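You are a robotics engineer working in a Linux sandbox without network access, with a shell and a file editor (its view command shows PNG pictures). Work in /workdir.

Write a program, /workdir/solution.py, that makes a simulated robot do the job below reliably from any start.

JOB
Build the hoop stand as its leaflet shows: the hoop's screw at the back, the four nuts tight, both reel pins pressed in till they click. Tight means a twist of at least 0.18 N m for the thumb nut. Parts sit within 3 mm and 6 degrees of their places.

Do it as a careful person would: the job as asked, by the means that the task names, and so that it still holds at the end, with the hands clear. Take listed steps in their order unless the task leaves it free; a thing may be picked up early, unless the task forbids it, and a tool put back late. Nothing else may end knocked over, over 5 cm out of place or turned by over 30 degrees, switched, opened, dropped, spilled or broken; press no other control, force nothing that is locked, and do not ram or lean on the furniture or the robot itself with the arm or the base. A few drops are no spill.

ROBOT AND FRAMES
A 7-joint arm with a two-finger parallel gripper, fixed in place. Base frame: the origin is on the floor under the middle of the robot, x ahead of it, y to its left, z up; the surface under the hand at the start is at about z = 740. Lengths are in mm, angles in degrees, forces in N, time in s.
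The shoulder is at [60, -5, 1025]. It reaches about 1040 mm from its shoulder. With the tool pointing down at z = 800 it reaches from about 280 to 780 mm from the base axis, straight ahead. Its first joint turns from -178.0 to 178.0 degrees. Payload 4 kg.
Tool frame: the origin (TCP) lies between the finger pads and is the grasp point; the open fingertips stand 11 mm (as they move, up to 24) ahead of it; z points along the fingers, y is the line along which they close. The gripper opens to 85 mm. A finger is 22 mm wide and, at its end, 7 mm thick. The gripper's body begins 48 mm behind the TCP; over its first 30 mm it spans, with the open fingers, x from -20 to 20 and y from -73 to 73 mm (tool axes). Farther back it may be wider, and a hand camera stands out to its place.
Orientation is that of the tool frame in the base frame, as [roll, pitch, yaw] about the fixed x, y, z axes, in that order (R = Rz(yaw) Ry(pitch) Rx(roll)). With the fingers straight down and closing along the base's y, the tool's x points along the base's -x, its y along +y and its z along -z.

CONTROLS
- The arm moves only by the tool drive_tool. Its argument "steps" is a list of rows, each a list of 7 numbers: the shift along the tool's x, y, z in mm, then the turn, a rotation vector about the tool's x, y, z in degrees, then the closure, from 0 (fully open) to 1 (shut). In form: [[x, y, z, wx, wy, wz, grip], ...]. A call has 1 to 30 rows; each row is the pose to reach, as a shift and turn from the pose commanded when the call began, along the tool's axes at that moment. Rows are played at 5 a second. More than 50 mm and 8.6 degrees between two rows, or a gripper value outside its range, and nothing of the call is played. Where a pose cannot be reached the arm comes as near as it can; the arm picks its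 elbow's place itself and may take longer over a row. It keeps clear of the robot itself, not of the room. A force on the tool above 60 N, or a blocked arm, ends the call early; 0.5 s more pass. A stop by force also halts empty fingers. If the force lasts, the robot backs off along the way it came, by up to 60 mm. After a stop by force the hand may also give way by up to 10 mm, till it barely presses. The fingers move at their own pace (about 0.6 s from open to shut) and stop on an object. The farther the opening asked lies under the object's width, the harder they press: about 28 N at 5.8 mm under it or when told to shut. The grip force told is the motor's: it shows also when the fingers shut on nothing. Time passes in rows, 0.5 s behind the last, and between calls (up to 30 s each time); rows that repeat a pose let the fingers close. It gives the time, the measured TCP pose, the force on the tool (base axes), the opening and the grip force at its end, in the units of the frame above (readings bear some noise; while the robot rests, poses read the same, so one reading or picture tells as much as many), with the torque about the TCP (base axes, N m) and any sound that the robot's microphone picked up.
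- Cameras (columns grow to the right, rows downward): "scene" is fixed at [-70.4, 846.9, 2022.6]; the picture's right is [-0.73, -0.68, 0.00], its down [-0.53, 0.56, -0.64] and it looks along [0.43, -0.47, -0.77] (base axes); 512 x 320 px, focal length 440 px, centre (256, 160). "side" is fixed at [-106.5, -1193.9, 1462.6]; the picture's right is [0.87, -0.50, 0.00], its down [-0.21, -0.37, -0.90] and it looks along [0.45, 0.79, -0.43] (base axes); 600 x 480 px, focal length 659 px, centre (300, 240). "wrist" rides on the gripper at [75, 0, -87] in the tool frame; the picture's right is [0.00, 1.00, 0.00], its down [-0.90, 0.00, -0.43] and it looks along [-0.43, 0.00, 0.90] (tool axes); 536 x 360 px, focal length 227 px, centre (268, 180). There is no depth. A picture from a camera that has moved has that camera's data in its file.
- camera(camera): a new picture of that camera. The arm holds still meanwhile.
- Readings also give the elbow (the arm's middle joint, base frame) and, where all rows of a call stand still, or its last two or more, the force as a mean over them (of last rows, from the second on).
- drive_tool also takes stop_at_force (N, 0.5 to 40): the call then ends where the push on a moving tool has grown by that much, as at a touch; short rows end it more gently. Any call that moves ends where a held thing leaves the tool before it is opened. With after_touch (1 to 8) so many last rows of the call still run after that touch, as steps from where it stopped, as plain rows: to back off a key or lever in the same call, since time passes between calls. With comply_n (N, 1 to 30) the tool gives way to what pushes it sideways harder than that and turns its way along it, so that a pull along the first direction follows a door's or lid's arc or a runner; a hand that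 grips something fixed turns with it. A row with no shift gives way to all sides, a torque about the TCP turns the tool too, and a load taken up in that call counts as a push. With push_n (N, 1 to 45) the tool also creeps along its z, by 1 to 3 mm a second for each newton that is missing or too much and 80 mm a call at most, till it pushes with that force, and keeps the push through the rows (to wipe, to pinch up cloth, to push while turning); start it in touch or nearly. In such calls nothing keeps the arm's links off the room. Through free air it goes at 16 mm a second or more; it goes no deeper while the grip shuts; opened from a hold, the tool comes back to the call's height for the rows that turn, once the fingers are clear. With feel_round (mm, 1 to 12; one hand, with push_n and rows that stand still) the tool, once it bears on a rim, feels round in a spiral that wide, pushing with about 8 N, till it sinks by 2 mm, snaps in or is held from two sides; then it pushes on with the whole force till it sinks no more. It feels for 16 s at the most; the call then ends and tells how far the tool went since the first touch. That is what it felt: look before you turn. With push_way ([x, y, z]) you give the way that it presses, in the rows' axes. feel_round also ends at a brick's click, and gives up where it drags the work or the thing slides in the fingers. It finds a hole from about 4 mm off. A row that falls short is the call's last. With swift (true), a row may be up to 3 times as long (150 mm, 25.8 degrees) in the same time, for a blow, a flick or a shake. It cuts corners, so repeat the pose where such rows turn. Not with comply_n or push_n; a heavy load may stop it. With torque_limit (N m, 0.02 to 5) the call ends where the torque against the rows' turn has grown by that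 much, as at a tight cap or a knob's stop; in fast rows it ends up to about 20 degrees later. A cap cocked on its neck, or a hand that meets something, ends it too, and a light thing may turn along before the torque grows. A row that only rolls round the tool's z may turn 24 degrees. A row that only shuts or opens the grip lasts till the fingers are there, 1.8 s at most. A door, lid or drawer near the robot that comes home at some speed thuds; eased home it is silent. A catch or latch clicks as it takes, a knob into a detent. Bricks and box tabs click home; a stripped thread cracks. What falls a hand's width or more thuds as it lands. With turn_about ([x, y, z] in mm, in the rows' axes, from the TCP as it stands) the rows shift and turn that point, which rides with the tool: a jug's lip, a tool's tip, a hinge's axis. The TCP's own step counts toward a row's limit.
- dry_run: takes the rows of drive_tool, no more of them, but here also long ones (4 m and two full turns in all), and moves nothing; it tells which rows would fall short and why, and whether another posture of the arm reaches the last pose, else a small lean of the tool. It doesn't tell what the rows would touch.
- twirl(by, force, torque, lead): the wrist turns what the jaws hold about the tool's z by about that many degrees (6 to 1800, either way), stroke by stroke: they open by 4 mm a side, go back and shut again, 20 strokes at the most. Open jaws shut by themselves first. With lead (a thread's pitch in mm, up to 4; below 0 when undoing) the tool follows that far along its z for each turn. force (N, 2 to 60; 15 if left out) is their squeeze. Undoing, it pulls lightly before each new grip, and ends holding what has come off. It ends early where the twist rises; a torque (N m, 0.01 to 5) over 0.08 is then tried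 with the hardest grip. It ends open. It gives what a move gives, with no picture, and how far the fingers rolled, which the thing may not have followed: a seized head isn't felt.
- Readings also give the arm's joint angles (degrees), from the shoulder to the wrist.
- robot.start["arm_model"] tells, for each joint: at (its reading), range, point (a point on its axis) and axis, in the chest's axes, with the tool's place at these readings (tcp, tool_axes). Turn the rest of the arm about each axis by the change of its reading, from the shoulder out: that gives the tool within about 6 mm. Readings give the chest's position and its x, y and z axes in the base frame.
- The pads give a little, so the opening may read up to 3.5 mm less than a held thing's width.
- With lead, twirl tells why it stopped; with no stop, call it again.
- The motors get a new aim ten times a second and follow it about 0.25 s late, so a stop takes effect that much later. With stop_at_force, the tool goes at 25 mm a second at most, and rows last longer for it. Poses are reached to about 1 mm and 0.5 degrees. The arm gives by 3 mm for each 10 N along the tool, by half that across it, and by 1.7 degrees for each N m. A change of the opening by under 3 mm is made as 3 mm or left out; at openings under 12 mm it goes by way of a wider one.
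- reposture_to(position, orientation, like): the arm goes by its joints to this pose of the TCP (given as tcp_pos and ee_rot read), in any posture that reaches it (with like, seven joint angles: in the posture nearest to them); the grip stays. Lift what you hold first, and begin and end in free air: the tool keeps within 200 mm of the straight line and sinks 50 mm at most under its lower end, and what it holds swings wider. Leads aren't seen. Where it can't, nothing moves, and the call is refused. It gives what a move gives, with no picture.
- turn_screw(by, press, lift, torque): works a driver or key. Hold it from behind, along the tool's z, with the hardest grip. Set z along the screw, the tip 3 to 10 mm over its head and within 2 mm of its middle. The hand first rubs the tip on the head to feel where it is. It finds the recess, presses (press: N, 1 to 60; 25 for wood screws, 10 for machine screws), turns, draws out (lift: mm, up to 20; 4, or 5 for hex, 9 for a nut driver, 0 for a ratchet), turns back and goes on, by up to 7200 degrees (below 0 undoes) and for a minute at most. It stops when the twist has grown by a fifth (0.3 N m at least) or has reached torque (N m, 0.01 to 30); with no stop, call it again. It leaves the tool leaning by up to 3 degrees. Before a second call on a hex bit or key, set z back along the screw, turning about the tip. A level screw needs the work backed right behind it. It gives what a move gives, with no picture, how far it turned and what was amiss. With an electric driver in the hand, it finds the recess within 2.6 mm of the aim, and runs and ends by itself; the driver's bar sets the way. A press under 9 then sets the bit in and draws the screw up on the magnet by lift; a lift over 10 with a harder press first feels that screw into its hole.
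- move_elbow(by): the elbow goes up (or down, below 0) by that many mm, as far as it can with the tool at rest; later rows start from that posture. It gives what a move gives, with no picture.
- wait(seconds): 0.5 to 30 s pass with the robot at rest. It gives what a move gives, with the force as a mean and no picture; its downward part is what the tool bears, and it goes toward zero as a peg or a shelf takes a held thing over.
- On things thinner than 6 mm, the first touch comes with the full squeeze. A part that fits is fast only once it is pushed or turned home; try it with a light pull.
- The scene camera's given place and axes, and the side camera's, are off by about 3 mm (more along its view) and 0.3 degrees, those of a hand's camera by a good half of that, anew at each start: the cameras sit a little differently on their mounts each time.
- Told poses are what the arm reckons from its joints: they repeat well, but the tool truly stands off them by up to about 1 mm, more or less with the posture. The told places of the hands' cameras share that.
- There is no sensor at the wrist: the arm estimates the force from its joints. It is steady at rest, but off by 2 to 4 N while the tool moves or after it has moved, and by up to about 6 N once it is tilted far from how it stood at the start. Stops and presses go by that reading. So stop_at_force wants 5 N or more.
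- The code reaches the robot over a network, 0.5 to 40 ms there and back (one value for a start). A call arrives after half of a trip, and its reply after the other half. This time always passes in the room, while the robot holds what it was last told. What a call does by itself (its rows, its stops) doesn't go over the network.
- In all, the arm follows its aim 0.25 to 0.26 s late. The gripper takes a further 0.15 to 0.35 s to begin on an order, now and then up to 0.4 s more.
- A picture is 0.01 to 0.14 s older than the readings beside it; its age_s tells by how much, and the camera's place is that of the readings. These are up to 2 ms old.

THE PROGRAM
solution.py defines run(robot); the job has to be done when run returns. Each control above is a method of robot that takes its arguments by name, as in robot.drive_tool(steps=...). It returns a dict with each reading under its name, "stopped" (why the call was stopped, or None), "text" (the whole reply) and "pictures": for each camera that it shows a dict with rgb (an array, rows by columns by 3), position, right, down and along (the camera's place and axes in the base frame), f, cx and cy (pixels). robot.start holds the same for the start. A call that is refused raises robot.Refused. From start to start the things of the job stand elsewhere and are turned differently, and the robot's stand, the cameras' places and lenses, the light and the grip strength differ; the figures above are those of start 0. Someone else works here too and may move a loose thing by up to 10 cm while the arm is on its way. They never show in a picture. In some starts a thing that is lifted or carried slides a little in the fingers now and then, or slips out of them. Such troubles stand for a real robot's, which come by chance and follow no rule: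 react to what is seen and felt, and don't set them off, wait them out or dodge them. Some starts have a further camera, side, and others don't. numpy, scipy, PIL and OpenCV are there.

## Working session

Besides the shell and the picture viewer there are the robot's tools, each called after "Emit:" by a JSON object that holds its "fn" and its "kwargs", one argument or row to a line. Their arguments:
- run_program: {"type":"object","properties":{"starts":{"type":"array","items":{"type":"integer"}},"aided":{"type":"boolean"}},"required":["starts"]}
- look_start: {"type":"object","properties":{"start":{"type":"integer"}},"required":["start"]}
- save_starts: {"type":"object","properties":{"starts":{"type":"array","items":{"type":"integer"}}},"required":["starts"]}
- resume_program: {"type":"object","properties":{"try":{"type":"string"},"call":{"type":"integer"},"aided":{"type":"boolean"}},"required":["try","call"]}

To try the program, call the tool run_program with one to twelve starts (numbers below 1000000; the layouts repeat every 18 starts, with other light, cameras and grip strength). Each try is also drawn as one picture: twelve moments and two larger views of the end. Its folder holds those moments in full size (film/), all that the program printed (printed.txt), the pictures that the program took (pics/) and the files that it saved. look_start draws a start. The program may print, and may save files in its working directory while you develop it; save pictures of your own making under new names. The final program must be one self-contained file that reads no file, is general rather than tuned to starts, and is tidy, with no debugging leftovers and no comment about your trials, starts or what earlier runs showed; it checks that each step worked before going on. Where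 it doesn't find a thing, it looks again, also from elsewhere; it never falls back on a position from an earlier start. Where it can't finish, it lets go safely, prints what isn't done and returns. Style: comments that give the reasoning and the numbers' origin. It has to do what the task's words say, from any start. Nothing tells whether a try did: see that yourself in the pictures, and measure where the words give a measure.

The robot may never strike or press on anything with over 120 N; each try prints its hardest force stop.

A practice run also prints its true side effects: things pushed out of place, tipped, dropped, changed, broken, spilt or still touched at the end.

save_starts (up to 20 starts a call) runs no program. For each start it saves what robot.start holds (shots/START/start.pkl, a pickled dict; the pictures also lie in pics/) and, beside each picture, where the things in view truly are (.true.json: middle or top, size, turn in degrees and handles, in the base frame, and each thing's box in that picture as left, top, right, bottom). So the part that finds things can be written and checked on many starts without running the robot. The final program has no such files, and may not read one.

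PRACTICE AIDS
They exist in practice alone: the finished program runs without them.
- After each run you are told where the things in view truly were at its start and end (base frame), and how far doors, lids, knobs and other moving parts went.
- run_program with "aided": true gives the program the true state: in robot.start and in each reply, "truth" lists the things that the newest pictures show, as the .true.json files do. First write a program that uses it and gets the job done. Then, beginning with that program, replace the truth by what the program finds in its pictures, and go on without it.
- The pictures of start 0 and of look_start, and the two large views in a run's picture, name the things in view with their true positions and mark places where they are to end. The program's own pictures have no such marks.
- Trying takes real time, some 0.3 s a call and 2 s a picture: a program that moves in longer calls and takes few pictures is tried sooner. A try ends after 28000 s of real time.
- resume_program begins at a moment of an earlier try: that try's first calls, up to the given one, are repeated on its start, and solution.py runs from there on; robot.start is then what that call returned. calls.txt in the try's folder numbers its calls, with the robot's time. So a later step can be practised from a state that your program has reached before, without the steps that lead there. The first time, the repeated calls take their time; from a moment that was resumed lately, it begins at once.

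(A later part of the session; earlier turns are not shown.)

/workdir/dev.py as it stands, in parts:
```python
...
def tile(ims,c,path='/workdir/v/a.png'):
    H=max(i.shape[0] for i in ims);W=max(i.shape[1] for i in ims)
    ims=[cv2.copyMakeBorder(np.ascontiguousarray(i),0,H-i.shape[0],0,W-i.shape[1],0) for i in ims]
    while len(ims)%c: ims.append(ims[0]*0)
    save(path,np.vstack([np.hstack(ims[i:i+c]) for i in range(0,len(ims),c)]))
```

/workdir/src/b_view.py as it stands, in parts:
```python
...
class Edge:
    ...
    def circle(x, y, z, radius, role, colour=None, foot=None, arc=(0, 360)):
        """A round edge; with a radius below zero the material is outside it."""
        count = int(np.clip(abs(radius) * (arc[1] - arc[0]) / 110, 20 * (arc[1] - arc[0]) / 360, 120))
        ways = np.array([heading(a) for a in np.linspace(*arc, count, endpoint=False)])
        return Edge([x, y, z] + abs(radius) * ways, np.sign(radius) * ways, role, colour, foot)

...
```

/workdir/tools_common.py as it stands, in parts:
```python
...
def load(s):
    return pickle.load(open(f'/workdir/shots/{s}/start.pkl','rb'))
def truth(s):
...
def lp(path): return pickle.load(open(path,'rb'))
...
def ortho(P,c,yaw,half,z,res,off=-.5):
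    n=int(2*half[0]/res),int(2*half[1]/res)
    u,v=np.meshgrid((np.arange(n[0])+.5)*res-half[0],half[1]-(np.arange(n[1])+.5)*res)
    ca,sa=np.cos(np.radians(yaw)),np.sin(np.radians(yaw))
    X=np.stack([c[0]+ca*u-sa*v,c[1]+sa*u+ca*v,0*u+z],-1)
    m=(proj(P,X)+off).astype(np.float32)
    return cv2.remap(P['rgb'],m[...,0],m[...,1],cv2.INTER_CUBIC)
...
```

```bash
cd /workdir; cat src/d_arm.py; cat elib.py; cat last.sh; cat dev.py; cat tools_common.py; cat mont.py
```

```text
# ---------------------------------------------------------------- the arm

def tool(place, yaw, tilt=0.0):
    """The tool pointing down with its camera side toward yaw, the fingers leaning that way by tilt."""
    side = heading(yaw)
    return Pose(place, np.column_stack([side, np.cross(-UP, side), -UP]) @ rot([0, tilt, 0]))


class Chain:
    """The arm's joints, for telling what it can reach with its elbow straight up."""

    def __init__(self, start):
        model, chest = start["arm_model"], np.array(start["chest position"])
        self.at, self.range = np.array(model["at"]), np.array(model["range"])
        self.points = np.array(model["point"]) + chest
        self.axes = np.array([axis / np.linalg.norm(axis) for axis in model["axis"]])
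        self.tool = Pose(model["tcp"] + chest, Rotation.from_matrix(np.array(model["tool_axes"]).T).as_matrix())
        self.foot = self.points[0] * [1, 1, 0]

    def azimuth(self, place):
        return bearing(np.asarray(place[:2]) - self.foot[:2])

    def radius(self, place):
        return apart(place, self.foot)

    def forward(self, angles):
        link, points, axes = Pose(np.zeros(3)), [], []
        for point, axis, turn in zip(self.points, self.axes, angles - self.at):
            points.append(link(point))
            axes.append(link.R @ axis)
            R = rot(axis * turn)
            link = link @ Pose(point - R @ point, R)
        return link @ self.tool, np.array(points), np.array(axes)

    def solve(self, pose, near=None):
        """Joint angles for this pose with the third joint near 0, or None."""
        if near is None:
            azimuth = self.azimuth(pose.p - 310 * pose.R[:, 2])
            near = [azimuth, 40, 0, 80, 0, 60, wrap(bearing(pose.R[:, 1]) + 90 - azimuth)]
        angles = np.array(near, float)
        low, high = self.range[:, 0] + 1.5, self.range[:, 1] - 1.5
        low[3] = 14
        for _ in range(40):
            now, points, axes = self.forward(angles)
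            error = np.r_[(pose.p - now.p) / 300, cv2.Rodrigues(pose.R @ now.R.T)[0].ravel()]
            slopes = np.vstack([np.cross(axes, now.p - points).T / 300, axes.T, 0.03 * np.eye(7)[2]])
            wanted = np.r_[error, -0.03 * np.radians(angles[2])]
            step = np.degrees(np.linalg.solve(slopes.T @ slopes + 1e-4 * np.eye(7), slopes.T @ wanted))
            moved = np.clip(angles + step * min(1, 20 / (np.abs(step).max() + 1e-9)), low, high) - angles
            angles += moved
            if np.abs(moved).max() < 0.05:
                break
        return angles if np.linalg.norm(error) < 0.004 else None

import pickle
SKIP=('time','tcp_pos','ee_rot','wrist_force','moment','grip_width','grip_force','joint angles','elbow','chest position','chest axes',"joints allow a turn about the tool's z of")
class A:
    def __init__(s,robot):
        s.r=robot; s.take(robot.start if 'tcp_pos' in robot.start else robot.wait(seconds=.5)); s.g=1. if s.o['grip_force']>5 else max(0,1-s.o['grip_width']/85); s.k=Chain(robot.start if 'arm_model' in robot.start else pickle.loads(START)); s.f=open('log.txt','w')
    def take(s,o):
        s.o=o; s.pose=Pose(o['tcp_pos'],Rotation.from_euler('xyz',o['ee_rot'],degrees=True).as_matrix()); s.q=np.array(o['joint angles']); return o
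    def show(s,tag=''):
        o=s.o
        print(tag,'t',o['time'],'p',o['tcp_pos'],'r',o['ee_rot'],'F',o['wrist_force'],'M',o['moment'],'w',o['grip_width'],o['grip_force'],o['stopped'] or '',[l for l in o['text'].split('\n') if l.split(':')[0] not in SKIP and l!=o['stopped']] or '',[k for k in o if k not in SKIP+('stopped','text','pictures','truth')] or '',file=s.f,flush=True)
    def say(s,*x): print(*x,file=s.f,flush=True)
    def drive(s,poses,**kw):
        for i in range(0,len(poses),30):
            rows=[]
            for P in poses[i:i+30]:
                d=s.pose.inverse()@P; rows.append([*map(float,d.p),*map(float,rotvec(d.R)),float(s.g)])
            s.take(s.r.drive_tool(steps=rows,**kw))
            if s.o['stopped']: break
    def go(s,T,hold=0,step=45,**kw):
        d=s.pose.inverse()@T; w=rotvec(d.R); n=int(max(1,np.ceil(np.linalg.norm(d.p)/step),np.ceil(np.linalg.norm(w)/8)))
        s.drive([s.pose.stepped(np.r_[d.p,w]*min(k/n,1)) for k in range(1,n+1+hold)],**kw)
    def dz(s,z,**kw): s.go(s.pose.shifted([0,0,z]),**kw)
    def fine(s,T,tol=.3):
        for i in range(8):
            d=s.pose.inverse()@T; e=T.p-s.pose.p
            if np.hypot(*e[:2])<tol and abs(e[2])<.8: break
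            s.drive([s.pose.stepped(np.r_[d.p,rotvec(d.R)]*(.6 if np.linalg.norm(e)<1.5 else 1))])
        s.say('   fine',i,np.round(s.pose.p-T.p,2))
    def jaws(s,w):
        s.g=float(np.clip(1-w/85,0,1)); s.take(s.r.drive_tool(steps=[[0]*6+[s.g]]))
    def post(s,T):
        s.take(s.r.reposture_to(position=T.p.tolist(),orientation=Rotation.from_matrix(T.R).as_euler('xyz',degrees=True).tolist(),like=s.k.solve(T).tolist()))
    def wait(s,t=.5): s.take(s.r.wait(seconds=t))
    def pic(s,name,cam='wrist',truth=None):
        o=s.r.camera(camera=cam); P=o['pictures'][cam]
        pickle.dump(dict(P=P,tcp=s.pose.p,R=s.pose.R,w=s.o['grip_width'],truth=o.get('truth')),open(name+'.pkl','wb')); cv2.imwrite(name+'.png',P['rgb'][...,::-1]); s.show(name)
        if truth: s.say('     ',[(t['name'][-6:],t['centre'],t['yaw'],t['tilt']) for t in o['truth'] if any(x in t['name'] for x in truth.split(',')) and apart(t['centre'],s.pose.p)<150])
        return P
def campose(c,yaw,tilt):
    T=tool([0,0,0],yaw,tilt); return T.shifted(np.array(c,float)-T(CAMERA.p))
B=Pose.flat(508.82,-43.46,-88.9)
RODS=[(-100,60),(-100,-60),(20,60),(20,-60)]
MOUNT=np.array([0.003, 1.194, 1.311, -0.02, 0.017, 0.135])
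LUGS=[(60,60),(-60,60),(-60,-60),(60,-60)]
def ring_edges(col,top,inner,hole):
    E=[]
    for k,(x,y) in enumerate(LUGS):
        E+=[Edge.circle(x,y,9,-hole,'hole'),Edge.circle(x,y,9,14,'outline',col,0,(45+90*k-70,45+90*k+70)),Edge.circle(0,0,top,74,'outline',col,0,(90*k-30,90*k+30))]
    return E+[Edge.circle(0,0,9,-inner,'outline',col,0)]
SEAT=ring_edges('cream',13,55.5,3.55); CLAMP=ring_edges('teal',9,58.5,3.65)
def probe(a,T,depth,tag,force=6):
    """lower T by depth with a discrete search"""
    goal=T.p[2]-depth; centre=T.p.copy(); k=0; level=None; a.fine(T)
    for i in range(14):
        a.go(Pose([*a.pose.p[:2],goal-1],T.R),step=4,stop_at_force=force); a.show(f'{tag} probe')
        z=a.pose.p[2]
        if z<goal+1.5: return True
        if level is None or z<level-3: level=z; centre=a.pose.p.copy(); k=0
        k+=1; a.go(Pose([*a.pose.p[:2],z+2.5],T.R)); a.fine(Pose([*(centre+heading(137.5*k)*.55*k**.5)[:2],z+2.5],T.R),.4)
    return False
START=b'\x80\x04\x95\xa2\x03\x00\x00\x00\x00\x00\x00}\x94(\x8c\tarm_model\x94}\x94(\x8c\x02at\x94]\x94(G\xc0*\xe6fffffG@;\xd7\n=p\xa3\xd7G@;\xcf\\(\xf5\xc2\x8fG@T\x11\xeb\x85\x1e\xb8RG\xc0*\x1e\xb8Q\xeb\x85\x1fG@R\xc3\xd7\n=p\xa4G\xc0aC\x85\x1e\xb8Q\xece\x8c\x05range\x94]\x94(]\x94(G\xc0e\xe0\x00\x00\x00\x00\x00G@e\xe0\x00\x00\x00\x00\x00e]\x94(G\xc0_\x80\x00\x00\x00\x00\x00G@_\x80\x00\x00\x00\x00\x00e]\x94(G\xc0e\xe0\x00\x00\x00\x00\x00G@e\xe0\x00\x00\x00\x00\x00e]\x94(G@\x00\x00\x00\x00\x00\x00\x00G@b \x00\x00\x00\x00\x00e]\x94(G\xc0e\xe0\x00\x00\x00\x00\x00G@e\xe0\x00\x00\x00\x00\x00e]\x94(G\xc0]@\x00\x00\x00\x00\x00G@]@\x00\x00\x00\x00\x00e]\x94(G\xc0e\xe0\x00\x00\x00\x00\x00G@e\xe0\x00\x00\x00\x00\x00ee\x8c\x05point\x94]\x94(]\x94(G@N\x00\x00\x00\x00\x00\x00G\x00\x00\x00\x00\x00\x00\x00\x00G\xc0`\x0c\xcc\xcc\xcc\xcc\xcde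]\x94(G@MY\x99\x99\x99\x99\x9aG\xc0\x14\xcc\xcc\xcc\xcc\xcc\xcdG\x00\x00\x00\x00\x00\x00\x00\x00e]\x94(G@c\x19\x99\x99\x99\x99\x9aG\xc0A&fffffG@g@\x00\x00\x00\x00\x00e]\x94(G@o\x86fffffG\xc0J&fffffG@w+33333e]\x94(G@y`\x00\x00\x00\x00\x00G\xc0f\xb9\x99\x99\x99\x99\x9aG@s\xb8\x00\x00\x00\x00\x00e]\x94(G@~&fffffG\xc0o@\x00\x00\x00\x00\x00G@r\x0333333e]\x94(G@~(\x00\x00\x00\x00\x00G\xc0o9\x99\x99\x99\x99\x9aG@^333333ee\x8c\x04axis\x94]\x94(]\x94(G\x00\x00\x00\x00\x00\x00\x00\x00G\x00\x00\x00\x00\x00\x00\x00\x00G?\xf0\x00\x00\x00\x00\x00\x00e]\x94(G?\xcd\xc9\x1d\x14\xe3\xbc\xd3G?\xef\x1f\x8a\t\x02\xde\x01G\x00\x00\x00\x00\x00\x00\x00\x00e]\x94(G\xbf\xdd\x11\x9c\xe0u\xf6\xfdG?\xbb\xcd5\xa8Xy>G\xbf\xecL/\x83{J#e]\x94(G?\xe3m\\\xfa\xac\xd9\xe8G?\xe8tS\x8e\xf3MjG\xbf\xcb\xe4%\xae\xe61\xf9e]\x94(G\xbf\xe7\x05S&\x17\xc1\xbeG?\xe4\xa3\xd7\n=p\xa4G?\xd0\x7f\xcb\x92:)\xc7e]\x94(G?\xe5\\\xfa\xac\xd9\xe8>G?\xe7\xd2\xf1\xa9\xfb\xe7mG?:6\xe2\xeb\x1cC-e]\x94(G\xbf3\xa9*0U2aG\xbf3\xa9*0U2aG?\xf0\x00\x00\x00\x00\x00\x00ee\x8c\x06slides\x94]\x94(\x89\x89\x89\x89\x89\x89\x89e\x8c\x03tcp\x94]\x94(G@~(\x00\x00\x00\x00\x00G\xc0o9\x99\x99\x99\x99\x9aG\xc05L\xcc\xcc\xcc\xcc\xcde\x8c\ttool_axes\x94]\x94(]\x94(G\xbf\xf0\x00\x00\x00\x00\x00\x00G\xbf*6\xe2\xeb\x1cC-G\xbf3\xa9*0U2ae]\x94(G\xbf*6\xe2\xeb\x1cC-G?\xf0\x00\x00\x00\x00\x00\x00G?3\xa9*0U2ae]\x94(G?3\xa9*0U2aG?3\xa9*0U2aG\xbf\xf0\x00\x00\x00\x00\x00\x00eeu\x8c\x0echest position\x94]\x94(G\x80\x00\x00\x00\x00\x00\x00\x00G?\xb9\x99\x99\x99\x99\x99\x9aG@\x90\x04\x00\x00\x00\x00\x00eu.'
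HOOP=[Edge.circle(0,0,16,66,'outline','wood',0,(115,425)),Edge.circle(0,0,16,-58,'outline','wood',2)]
#!/bin/bash
# last.sh [cols scale names...]: log of the newest run, and a montage
d=$(ls -dt /workdir/runs/* | head -1); echo $d; sed 's/  */ /g; s/: the force on the tool changed by as much.*/ FORCE/; s/\[.mean force.*//' $d/log.txt
if [ $# -gt 0 ]; then rm -f /workdir/v/a.png; python /workdir/mont.py $d "$@"; fi
import glob,pickle,os,json,numpy as np,cv2
for f in sorted(glob.glob('/workdir/src/*.py')): exec(compile(open(f).read(),f,'exec'),globals())
from tools_common import load,truth,save,lp
np.set_printoptions(precision=2,suppress=True,linewidth=200)
def pic(run,n):
    P=json.load(open(f'{run}/pics/{n:03d}_wrist.json')); P['rgb']=cv2.imread(f'{run}/pics/{n:03d}_wrist.png')[...,::-1].copy(); return P
PAL={'mat':(0,110,60),'cream':(255,255,220),'wood':(170,100,40),'teal':(0,200,220),'green':(0,255,0),'purple':(200,0,255),'red':(255,0,0),'brass':(255,220,0)}
def labels(v):
    im=np.zeros(v.rgb.shape,np.uint8)
    for k,c in PAL.items(): im[v.colour(k)>0]=c
    im[v.clear==0]//=2
    return im
def draw(v,edges,pose,sc=3,mount=None,im=None,window=1.5):
    cam=v.camera if mount is None else v.told.stepped(mount)
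    if im is None: im=cv2.resize(v.rgb.astype(np.uint8),None,fx=sc,fy=sc,interpolation=cv2.INTER_CUBIC)
    for e in edges:
        pts,n,px,f=e.measure(v,pose,cam,window)
        if not len(pts): continue
        q=v.project(pose(pts),cam)
        for a,b,ok in zip(q,px,f):
            good=ok and np.linalg.norm(a-b)<.8
            cv2.circle(im,tuple(np.round(((a+.5)*sc-.5)*16).astype(int).tolist()),16,(0,255,0) if good else (255,0,0),-1,cv2.LINE_AA,4)
    return im
def tile(ims,c,path='/workdir/v/a.png'):
    H=max(i.shape[0] for i in ims);W=max(i.shape[1] for i in ims)
    ims=[cv2.copyMakeBorder(np.ascontiguousarray(i),0,H-i.shape[0],0,W-i.shape[1],0) for i in ims]
    while len(ims)%c: ims.append(ims[0]*0)
    save(path,np.vstack([np.hstack(ims[i:i+c]) for i in range(0,len(ims),c)]))
import pickle, json, numpy as np, cv2, glob, os
def load(s):
    return pickle.load(open(f'/workdir/shots/{s}/start.pkl','rb'))
def truth(s):
    seen={}
    out=[]
    for f in sorted(glob.glob(f'/workdir/shots/{s}/pics/*.true.json')):
        for t in json.load(open(f))['things']:
            k=(t['name'],tuple(t['centre']))
            if k not in seen:
                seen[k]=1; out.append(t)
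    return out
def save(path,rgb,scale=1):
    if scale!=1: rgb=cv2.resize(rgb,None,fx=scale,fy=scale,interpolation=cv2.INTER_CUBIC)
    cv2.imwrite(path,np.ascontiguousarray(rgb[...,::-1]) if rgb.ndim==3 else rgb)
def lp(path): return pickle.load(open(path,'rb'))
def camR(P): return np.array([P['right'],P['down'],P['along']],float)
def proj(P,X):
    c=(np.asarray(X,float)-P['position'])@camR(P).T
    return np.stack([P['cx']+P['f']*c[...,0]/c[...,2],P['cy']+P['f']*c[...,1]/c[...,2]],-1)
def back(P,uv,z):
    uv=np.asarray(uv,float)
    d=np.stack([(uv[...,0]-P['cx'])/P['f'],(uv[...,1]-P['cy'])/P['f'],np.ones(uv.shape[:-1])],-1)@camR(P)
    return P['position']+d*((z-P['position'][2])/d[...,2])[...,None]
def ortho(P,c,yaw,half,z,res,off=-.5):
    n=int(2*half[0]/res),int(2*half[1]/res)
    u,v=np.meshgrid((np.arange(n[0])+.5)*res-half[0],half[1]-(np.arange(n[1])+.5)*res)
    ca,sa=np.cos(np.radians(yaw)),np.sin(np.radians(yaw))
    X=np.stack([c[0]+ca*u-sa*v,c[1]+sa*u+ca*v,0*u+z],-1)
    m=(proj(P,X)+off).astype(np.float32)
    return cv2.remap(P['rgb'],m[...,0],m[...,1],cv2.INTER_CUBIC)
def grid(im,half,res,step=10):
    im=im.copy(); ov=im.copy()
    for x in np.arange(-(half[0]//step)*step,half[0],step):
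        u=int((x+half[0])/res); cv2.line(ov,(u,0),(u,im.shape[0]),(255,255,0),1); cv2.putText(im,str(int(x)),(u-8,12),0,.38,(255,0,0),1)
    for y in np.arange(-(half[1]//step)*step,half[1],step):
        v=int((half[1]-y)/res); cv2.line(ov,(0,v),(im.shape[1],v),(255,255,0),1); cv2.putText(im,str(int(y)),(0,v+4),0,.38,(255,0,0),1)
    return cv2.addWeighted(im,.75,ov,.25,0)
import cv2,numpy as np,sys
# mont.py dir cols scale names...
d,c,sc=sys.argv[1],int(sys.argv[2]),float(sys.argv[3])
ims=[]
for n in sys.argv[4:]:
    im=cv2.imread(f'{d}/{n}.png'); im=cv2.resize(im,None,fx=sc,fy=sc,interpolation=cv2.INTER_CUBIC); cv2.putText(im,n,(5,20),0,.6,(0,0,255),2); ims.append(im)
H=max(i.shape[0] for i in ims);W=max(i.shape[1] for i in ims)
ims=[cv2.copyMakeBorder(i,0,H-i.shape[0],0,W-i.shape[1],0) for i in ims]
while len(ims)%c: ims.append(ims[0]*0)
cv2.imwrite('/workdir/v/a.png',np.vstack([np.hstack(ims[i:i+c]) for i in range(0,len(ims),c)]))
```

```bash
cd /workdir; ls runs/004_start18 runs/004_start18/pics | head -60; cat t3.py; cat e14.py; python -c "
from tools_common import *
for t in truth(0): print(t)
"
```

```text
runs/004_start18:
c0.pkl
c0.png
c1.pkl
c1.png
c2.pkl
c2.png
c3.pkl
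c3.png
c4.pkl
c4.png
c5.pkl
c5.png
calls.txt
film
film.png
pics
printed.txt
s0.pkl
s0.png
s1.pkl
s1.png
s2.pkl
s2.png
s3.pkl
s3.png
s4.pkl
s4.png
s5.pkl
s5.png
s6.pkl
s6.png
s7.pkl
s7.png
s8.pkl
s8.png
solution.py
truth.pkl

runs/004_start18/pics:
000_scene.json
000_scene.png
000_side.json
000_side.png
000_wrist.json
000_wrist.png
004_wrist.json
004_wrist.png
007_wrist.json
007_wrist.png
011_wrist.json
011_wrist.png
015_wrist.json
015_wrist.png
019_wrist.json
019_wrist.png
022_wrist.json
022_wrist.png
026_wrist.json
026_wrist.png
from dev import *
from scipy.optimize import least_squares
d='runs/007_start4/'; T=lp(d+'truth.pkl'); mount,_=lp(d+'mount.pkl')
def VV(*ns): return [View(lp(d+n+'.pkl')['P'],mount) for n in ns]
def circ(V,x,y,z,r,role,col=None,foot=None,fixz=False,arc=(0,360)):
    p=np.array([x,y,z,r],float)
    for w in (4,2.5,1.5,1.5):
        E=Edge.circle(0,0,0,p[3],role,col,None if foot is None else foot-p[2],arc)
        M=[E.measure(v,Pose(p[:3]),v.camera,w) for v in V]; p0=p.copy()
        def res(q):
            out=[]
            for v,(pt,n,px,f) in zip(V,M):
                X=pt*[q[3]/p0[3],q[3]/p0[3],1]+q[:3]; 
                if foot is not None: X[pt[:,2]!=0,2]=foot
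                out.append((((v.project(X)-px)*n).sum(1))[f])
            return np.r_[np.concatenate(out),(q[2]-z)*(100 if fixz else .01)]
        s=least_squares(res,p,loss='cauchy',f_scale=.4); p=s.x
    return np.r_[p[:2],p[2]-740,p[3],(abs(s.fun)<.6).mean(),len(s.fun)]
if __name__=='__main__':
  for nm,V,c,yaw in (('seat',VV('seat1','seat2','clamp0','c0'),[344,209],-85),('clamp',VV('clamp0','clamp1','clamp2'),[534,190],-88)):
    H=[]
    for k in range(4):
        p=np.r_[c,0]+heading(yaw+45+90*k)*84.85; h=circ(V,p[0],p[1],749,-3.5,'hole'); H.append(h[:2]); print(nm,'hole',h,'lug',circ(V,h[0],h[1],749,14,'outline','cream' if nm=='seat' else 'teal',740,arc=(yaw+45+90*k-70,yaw+45+90*k+70))[2:])
    print(np.linalg.norm(np.diff(H+H[:1],axis=0),axis=1),np.mean(H,0))
    c=np.mean(H,0)
    if nm=='seat':
        print('outer',circ(V,*c,753,72,'outline','cream',740),'\ninner',circ(V,*c,749,-52,'outline','cream',740),'\nrim in',circ(V,*c,753,-67,'crease','cream'),circ(V,*c,753,73,'crease','cream'))
    else: print('outer',circ(V,*c,749,69,'outline','teal',740),'\ninner',circ(V,*c,749,-54,'outline','teal',740))
  V=VV('hoop0','hoop1','hoop2'); print('hoop',circ(V,545,-304,756,66,'outline','wood',740),circ(V,545,-304,756,-57,'outline','wood',742),circ(V,545,-304,756,-57,'outline','wood'))
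  V=VV('pillar0','pillar1','pillar2'); print('pillar',circ(V,417,438,795,-3.5,'hole'),circ(V,417,438,795,12,'outline','wood',740))
  V=VV('nut1','nut2'); print('nut',circ(V,366,-37,754,-3.2,'hole'),circ(V,366,-37,754,12.5,'outline','brass',740))
  V=VV('reel0','reel2'); print('reel',circ(V,594,-516,782,-3.5,'hole'),circ(V,594,-516,782,16,'outline','wood',740))
  V=VV('cush0','cush1','cush2','pin21'); print('cush',circ(V,381,-413,762,22,'outline','wood+red',740),circ(V,381,-413,762,20,'outline','red'))
  V=VV('c0','c1','c2','c3','c4'); B=Pose.flat(508.82,-43.46,-88.9); print('recess',circ(V,*B([100,-56,22]),-23,'hole'),B([100,-56,22]),'hole',circ(V,*B([100,8,22]),-3.3,'hole'))
  from tools_common import grid
  def orth(v,c,yaw,half,z,res):
    u,w=np.meshgrid(np.arange(-half[0],half[0],res)+res/2,np.arange(half[1],-half[1],-res)-res/2)
    im=np.clip(v.sample(v.rgb,v.project(Pose.flat(*c,yaw,z)(np.stack([u,w,0*u],-1))),cv2.INTER_CUBIC)*1.2,0,255).astype(np.uint8)
    return grid(im,half,res)
  tile([orth(VV('hoop0')[0],[545,-304],-15,(80,84),756,.2),orth(VV('pin20')[0],[360,-345],0,(80,84),746,.2),orth(VV('pin0')[0],[403,-265],-86,(80,50),765,.2),orth(VV('seat2')[0],[344,209],-85,(80,50),749,.2)],2)
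def run(robot):
    a=A(robot); R=[446,56,930]; az=a.k.azimuth(R); T=tool(R,az+130); a.post(T); a.show('post')
    def rep(tag,t): a.say(tag,round(a.o['time']-t,1),np.round(a.pose.p-R,1),round(a.pose.yaw,1),round(180-a.pose.lean,1),a.q,a.o["joints allow a turn about the tool's z of"],a.o['stopped'])
    for k in range(3):
        for sg in (1,-1):
            t=a.o['time']; a.take(robot.drive_tool(steps=[[0,0,0,0,0,sg*260*(i+1)/11,.6] for i in range(11)])); rep('roll',t)
    t=a.o['time']; a.take(robot.move_elbow(by=200)); rep('elbow',t)
    for i in range(5):
        t=a.o['time']; a.take(robot.drive_tool(steps=[[0,0,0,0,0,52*(i+1)/3,.6] for i in range(3)])); rep('part',t)
    t=a.o['time']; a.take(robot.move_elbow(by=200)); rep('elbow',t)
    for R,dy in (([400,500,900],0),([300,-450,900],90),([650,100,900],-60),([300,0,900],0)):
        t=a.o['time']; a.arc(tool(R,a.k.azimuth(R)+dy)); rep('arc',t)
        t=a.o['time']; a.take(robot.move_elbow(by=200)); rep('elbow',t)
    for R,dy in (([400,500,900],0),([300,-450,900],90),([650,100,900],-60),([300,0,900],0)):
        t=a.o['time']; a.post(tool(R,a.k.azimuth(R)+dy)); rep('post',t)
{'name': 'hoop stand base', 'centre': [497.0, 2.0, 801.0], 'size': [270.0, 190.0, 123.0], 'yaw': -91.0, 'tilt': 0, 'foot_top_z': [740.0, 863.0], 'box': [256, 137, 343, 208]}
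{'name': 'seat ring', 'centre': [506.0, 240.0, 746.0], 'size': [149.0, 149.0, 13.0], 'yaw': -82.0, 'tilt': 0, 'foot_top_z': [740.0, 753.0], 'box': [225, 186, 282, 235]}
{'name': 'embroidery hoop', 'centre': [553.0, -261.0, 748.0], 'size': [132.0, 144.0, 16.0], 'yaw': 97.0, 'tilt': 0, 'foot_top_z': [740.0, 756.0], 'box': [314, 112, 348, 138]}
{'name': 'clamp ring', 'centre': [711.0, 469.0, 744.0], 'size': [149.0, 149.0, 9.0], 'yaw': -149.0, 'tilt': 0, 'foot_top_z': [740.0, 749.0], 'box': [137, 196, 190, 240]}
{'name': 'stand pillar', 'centre': [350.0, 461.0, 767.0], 'size': [24.0, 24.0, 55.0], 'yaw': 88.0, 'tilt': 0, 'foot_top_z': [740.0, 795.0], 'box': [237, 273, 246, 288]}
{'name': 'stand pillar', 'centre': [451.0, 388.0, 767.0], 'size': [24.0, 24.0, 55.0], 'yaw': 150.0, 'tilt': 0, 'foot_top_z': [740.0, 795.0], 'box': [231, 237, 239, 252]}
{'name': 'stand pillar', 'centre': [404.0, 457.0, 767.0], 'size': [24.0, 24.0, 55.0], 'yaw': -7.0, 'tilt': 0, 'foot_top_z': [740.0, 795.0], 'box': [226, 261, 234, 276]}
{'name': 'stand pillar', 'centre': [639.0, 36.0, 767.0], 'size': [24.0, 24.0, 55.0], 'yaw': 117.0, 'tilt': 0, 'foot_top_z': [740.0, 795.0], 'box': [262, 145, 268, 160]}
{'name': 'purple floss reel', 'centre': [475.0, -471.0, 761.0], 'size': [32.0, 32.0, 42.0], 'yaw': -172.0, 'tilt': 0, 'foot_top_z': [740.0, 782.0], 'box': [372, 100, 382, 112]}
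{'name': 'green floss reel', 'centre': [676.0, -393.0, 761.0], 'size': [32.0, 32.0, 42.0], 'yaw': -113.0, 'tilt': 0, 'foot_top_z': [740.0, 782.0], 'box': [322, 87, 331, 99]}
{'name': 'pincushion', 'centre': [357.0, -51.0, 760.0], 'size': [44.0, 44.0, 40.0], 'yaw': 6.0, 'tilt': 0, 'foot_top_z': [740.0, 780.0], 'box': [333, 175, 346, 189]}
{'name': 'thumb nut', 'centre': [327.0, 115.0, 747.0], 'size': [25.0, 25.0, 14.0], 'yaw': -51.0, 'tilt': 0, 'foot_top_z': [740.0, 754.0], 'box': [314, 213, 321, 220]}
{'name': 'thumb nut', 'centre': [352.0, 28.0, 747.0], 'size': [25.0, 25.0, 14.0], 'yaw': -67.0, 'tilt': 0, 'foot_top_z': [740.0, 754.0], 'box': [323, 193, 331, 200]}
{'name': 'thumb nut', 'centre': [299.0, -5.0, 747.0], 'size': [25.0, 25.0, 14.0], 'yaw': -108.0, 'tilt': 0, 'foot_top_z': [740.0, 754.0], 'box': [341, 196, 349, 203]}
{'name': 'thumb nut', 'centre': [355.0, -113.0, 747.0], 'size': [25.0, 25.0, 14.0], 'yaw': -94.0, 'tilt': 0, 'foot_top_z': [740.0, 754.0], 'box': [346, 170, 353, 176]}
{'name': 'reel pin', 'centre': [393.0, -269.0, 747.0], 'size': [18.0, 18.0, 70.0], 'yaw': 170.0, 'tilt': 97, 'foot_top_z': [732.0, 762.0]}
```

View /workdir/start0/pics/000_scene.png

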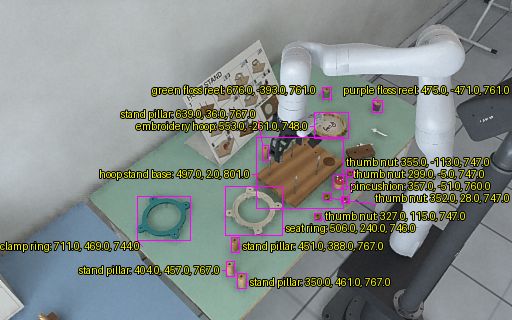

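View /workdir/start0/pics/000_side.png

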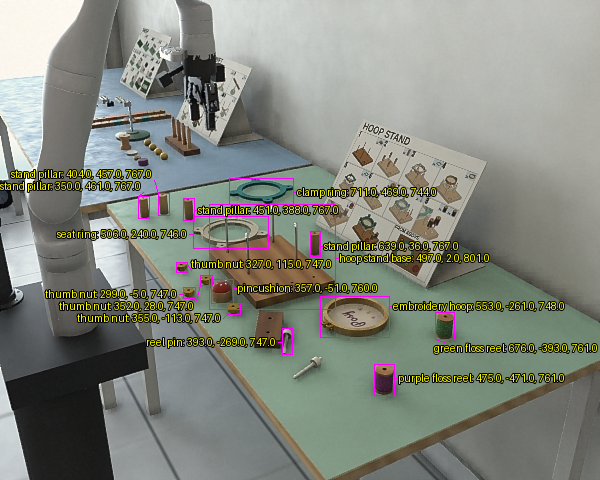

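```bash
cd /workdir; python mont.py runs/004_start18 3 1 s0 s1 s2 s3 s4 s5 s6 s7 s8; cat runs/004_start18/solution.py | tail -40; python -c "
from tools_common import *
T=lp('runs/004_start18/truth.pkl'); print(type(T)); 
for t in (T if isinstance(T,list) else T.values()): print(t)
print(lp('runs/004_start18/s0.pkl').keys())
" | cut -c1-200 | head -30
```

```text
        while True:
            d=s.R.T@(p-s.p); w=Rot.from_matrix(s.R.T@R).as_rotvec(degrees=True)
            n=int(max(1,np.ceil(np.linalg.norm(d)/step),np.ceil(np.linalg.norm(w)/astep)))
            m=min(n,30-hold)
            rows=[[*(d*k/n),*(w*k/n),s.g] for k in range(1,m+1)]
            if m==n: rows+=[rows[-1]]*hold
            rows=[[float(v) for v in r] for r in rows]
            o=s.take(s.r.drive_tool(steps=rows,**kw))
            if o['stopped'] or m==n: return o
    def rel(s,d=(0,0,0),g=None,n=1,hold=0,**kw):
        if g is not None: s.g=g
        d=s.R.T@np.array(d,float)
        rows=[[*map(float,d*k/n),0,0,0,float(s.g)] for k in range(1,n+1)]; rows+=[rows[-1]]*hold
        return s.take(s.r.drive_tool(steps=rows,**kw))
    def post(s,p,R):
        p=np.array(p,float); q,e=s.k.ik(p,R)
        print('ik',np.round(q),round(e,1))
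        return s.take(s.r.reposture_to(position=[float(v) for v in p],orientation=[float(v) for v in Rot.from_matrix(R).as_euler('xyz',degrees=True)],like=[float(v) for v in q]))
    def pic(s,cam='wrist',name=None):
        o=s.r.camera(camera=cam); P=o['pictures'][cam]
        if name:
            pickle.dump(dict(P=P,tcp=s.p,R=s.R,truth=o.get('truth'),w=s.o['grip_width'],q=s.o['joint angles']),open(name+'.pkl','wb'))
            cv2.imwrite(name+'.png',P['rgb'][...,::-1])
        return P
def campose(c,yaw,tilt):
    R=down(yaw,tilt); return np.array(c,float)-R@CAM_P,R
def run(robot):
    a=Arm(robot); T={}
    for t in robot.start['truth']: T.setdefault(t['name'],[]).append(t)
    pickle.dump(robot.start['truth'],open('truth.pkl','wb'))
    i=0
    for r,h,azs,tilt in ((430,1180,(85,40,-5,-50),10),(720,1200,(-40,-5,30,65,100),20)):
        for az in azs:
            c=[60+r*np.cos(np.radians(az)),r*np.sin(np.radians(az)),h]
            p,R=campose(c,az,tilt); a.post(p,R); p0=a.p.copy(); a.take(robot.wait(seconds=.5)); a.show(str(np.round(a.p-p0,1))); a.pic(name=f's{i}'); i+=1
    b=np.array(T['hoop stand base'][0]['centre']); az=radial(b)
    for i,(dy,h,tilt) in enumerate(((0,1080,10),(0,1010,10),(90,1010,0),(-90,1010,0),(150,1020,0),(-150,1020,0))):
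        p,R=campose([b[0],b[1],h],az+dy,tilt)
        if a.k.ik(p,R)[1]>1: print('skip'); continue
        a.post(p,R); a.take(robot.wait(seconds=.5)); a.show(); a.pic(name=f'c{i}')
<class 'list'>
{'name': 'hoop stand base', 'centre': [497.0, 2.0, 801.0], 'size': [270.0, 190.0, 123.0], 'yaw': -91.0, 'tilt': 0, 'foot_top_z': [740.0, 863.0]}
{'name': 'seat ring', 'centre': [506.0, 240.0, 746.0], 'size': [149.0, 149.0, 13.0], 'yaw': -82.0, 'tilt': 0, 'foot_top_z': [740.0, 753.0]}
{'name': 'embroidery hoop', 'centre': [553.0, -261.0, 748.0], 'size': [132.0, 144.0, 16.0], 'yaw': 97.0, 'tilt': 0, 'foot_top_z': [740.0, 756.0]}
{'name': 'clamp ring', 'centre': [711.0, 469.0, 744.0], 'size': [149.0, 149.0, 9.0], 'yaw': -149.0, 'tilt': 0, 'foot_top_z': [740.0, 749.0]}
{'name': 'stand pillar', 'centre': [350.0, 461.0, 767.0], 'size': [24.0, 24.0, 55.0], 'yaw': 88.0, 'tilt': 0, 'foot_top_z': [740.0, 795.0]}
{'name': 'stand pillar', 'centre': [451.0, 388.0, 767.0], 'size': [24.0, 24.0, 55.0], 'yaw': 150.0, 'tilt': 0, 'foot_top_z': [740.0, 795.0]}
{'name': 'stand pillar', 'centre': [404.0, 457.0, 767.0], 'size': [24.0, 24.0, 55.0], 'yaw': -7.0, 'tilt': 0, 'foot_top_z': [740.0, 795.0]}
{'name': 'stand pillar', 'centre': [639.0, 36.0, 767.0], 'size': [24.0, 24.0, 55.0], 'yaw': 117.0, 'tilt': 0, 'foot_top_z': [740.0, 795.0]}
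{'name': 'purple floss reel', 'centre': [475.0, -471.0, 761.0], 'size': [32.0, 32.0, 42.0], 'yaw': -172.0, 'tilt': 0, 'foot_top_z': [740.0, 782.0]}
{'name': 'green floss reel', 'centre': [676.0, -393.0, 761.0], 'size': [32.0, 32.0, 42.0], 'yaw': -113.0, 'tilt': 0, 'foot_top_z': [740.0, 782.0]}
{'name': 'pincushion', 'centre': [357.0, -51.0, 760.0], 'size': [44.0, 44.0, 40.0], 'yaw': 6.0, 'tilt': 0, 'foot_top_z': [740.0, 780.0]}
{'name': 'thumb nut', 'centre': [327.0, 115.0, 747.0], 'size': [25.0, 25.0, 14.0], 'yaw': -51.0, 'tilt': 0, 'foot_top_z': [740.0, 754.0]}
{'name': 'thumb nut', 'centre': [352.0, 28.0, 747.0], 'size': [25.0, 25.0, 14.0], 'yaw': -67.0, 'tilt': 0, 'foot_top_z': [740.0, 754.0]}
{'name': 'thumb nut', 'centre': [299.0, -5.0, 747.0], 'size': [25.0, 25.0, 14.0], 'yaw': -108.0, 'tilt': 0, 'foot_top_z': [740.0, 754.0]}
{'name': 'thumb nut', 'centre': [355.0, -113.0, 747.0], 'size': [25.0, 25.0, 14.0], 'yaw': -94.0, 'tilt': 0, 'foot_top_z': [740.0, 754.0]}
{'name': 'reel pin', 'centre': [393.0, -269.0, 747.0], 'size': [18.0, 18.0, 70.0], 'yaw': 170.0, 'tilt': 97, 'foot_top_z': [732.0, 762.0]}
dict_keys(['P', 'tcp', 'R', 'truth', 'w', 'q'])
```

View /workdir/v/a.png

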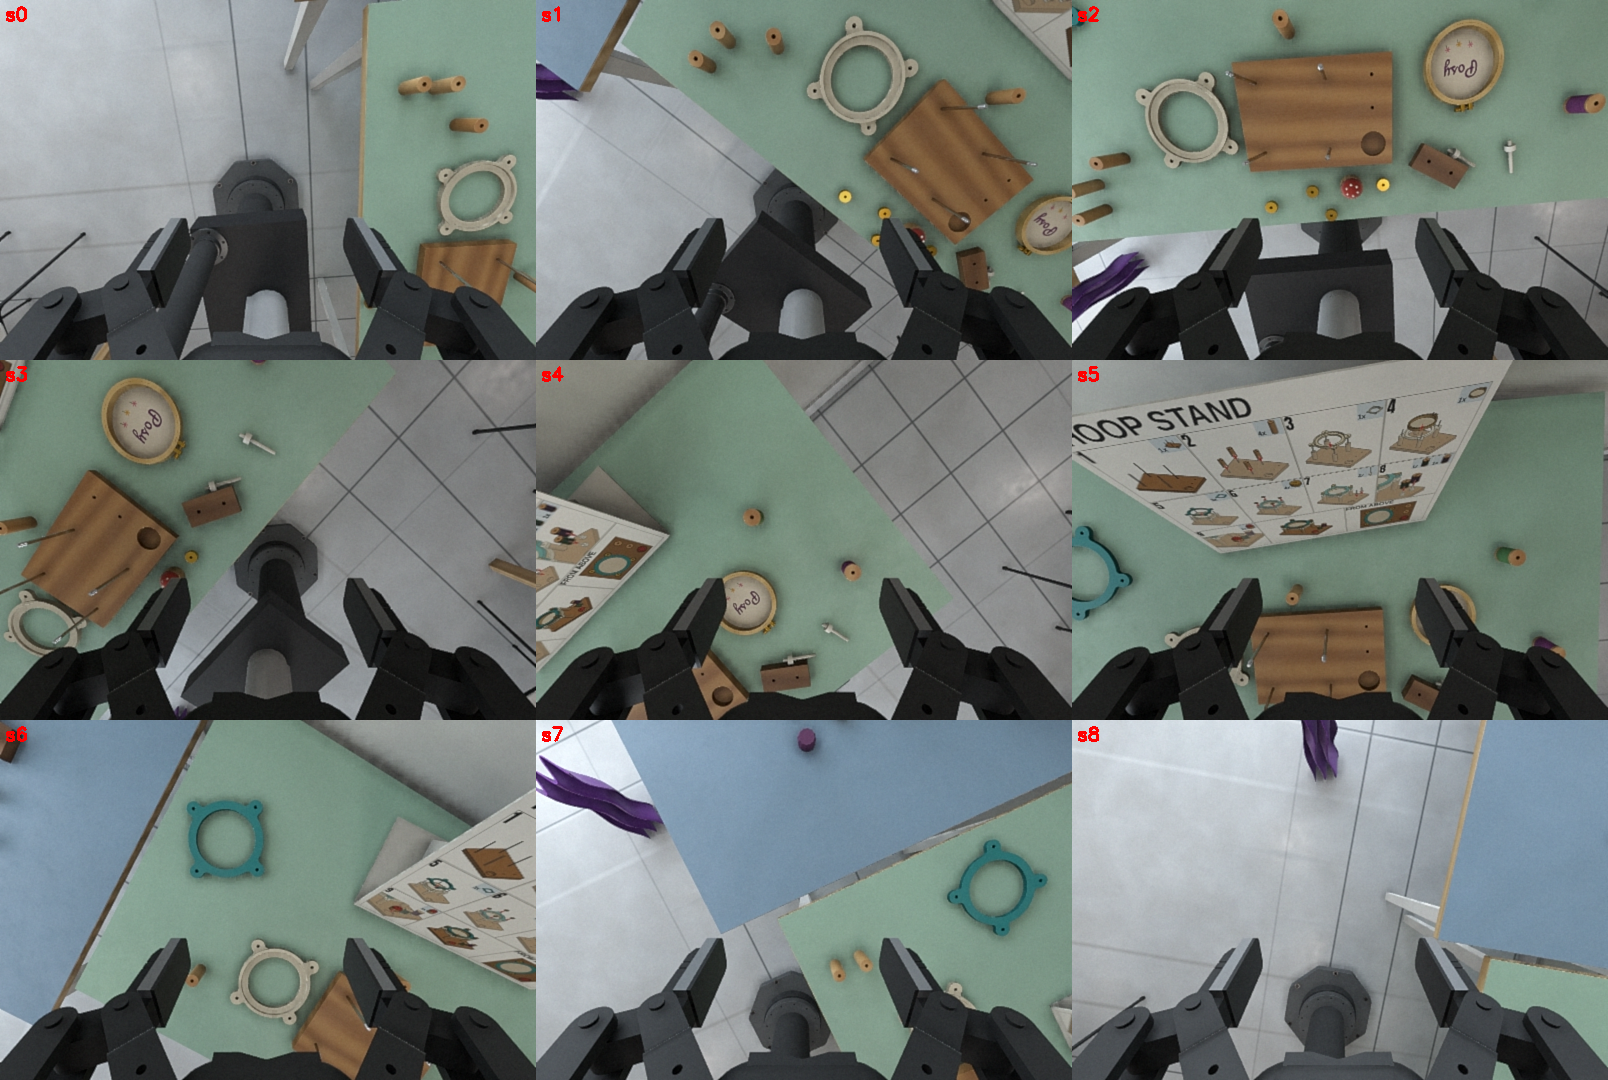

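```bash
cd /workdir; cat > t4.py <<'EOF'
from dev import *
from tools_common import ortho
ims=[]
for s in range(18):
    S=load(s); P=S['pictures']['scene']
    im=ortho(P,[450,0],-90,(1050,750),740,4.)
    im=np.ascontiguousarray(im)
    def px(x,y): return int((1050-y)/4),int((750-(x-450))/4)
    cv2.circle(im,px(60,0),int(725/4),(255,0,0),1); cv2.circle(im,px(60,0),3,(255,0,0),-1)
    for t in truth(s):
        cv2.circle(im,px(*t['centre'][:2]),3,(255,255,0),1)
    cv2.putText(im,str(s)+(' side' if 'side' in S['pictures'] else '')+str(np.round(S['tcp_pos'])),(5,18),0,.5,(255,0,0),1)
    ims.append(im)
tile(ims[:9],3,'v/a.png'); tile(ims[9:],3,'v/b.png')
import collections
print(collections.Counter(t['name'] for s in list(range(18))+list(range(100,140)) for t in truth(s)))
EOF
python t4.py
```

```text
Counter({'stand pillar': 232, 'thumb nut': 232, 'hoop stand base': 58, 'seat ring': 58, 'embroidery hoop': 58, 'clamp ring': 58, 'purple floss reel': 58, 'green floss reel': 58, 'pincushion': 58, 'reel pin': 58})
```

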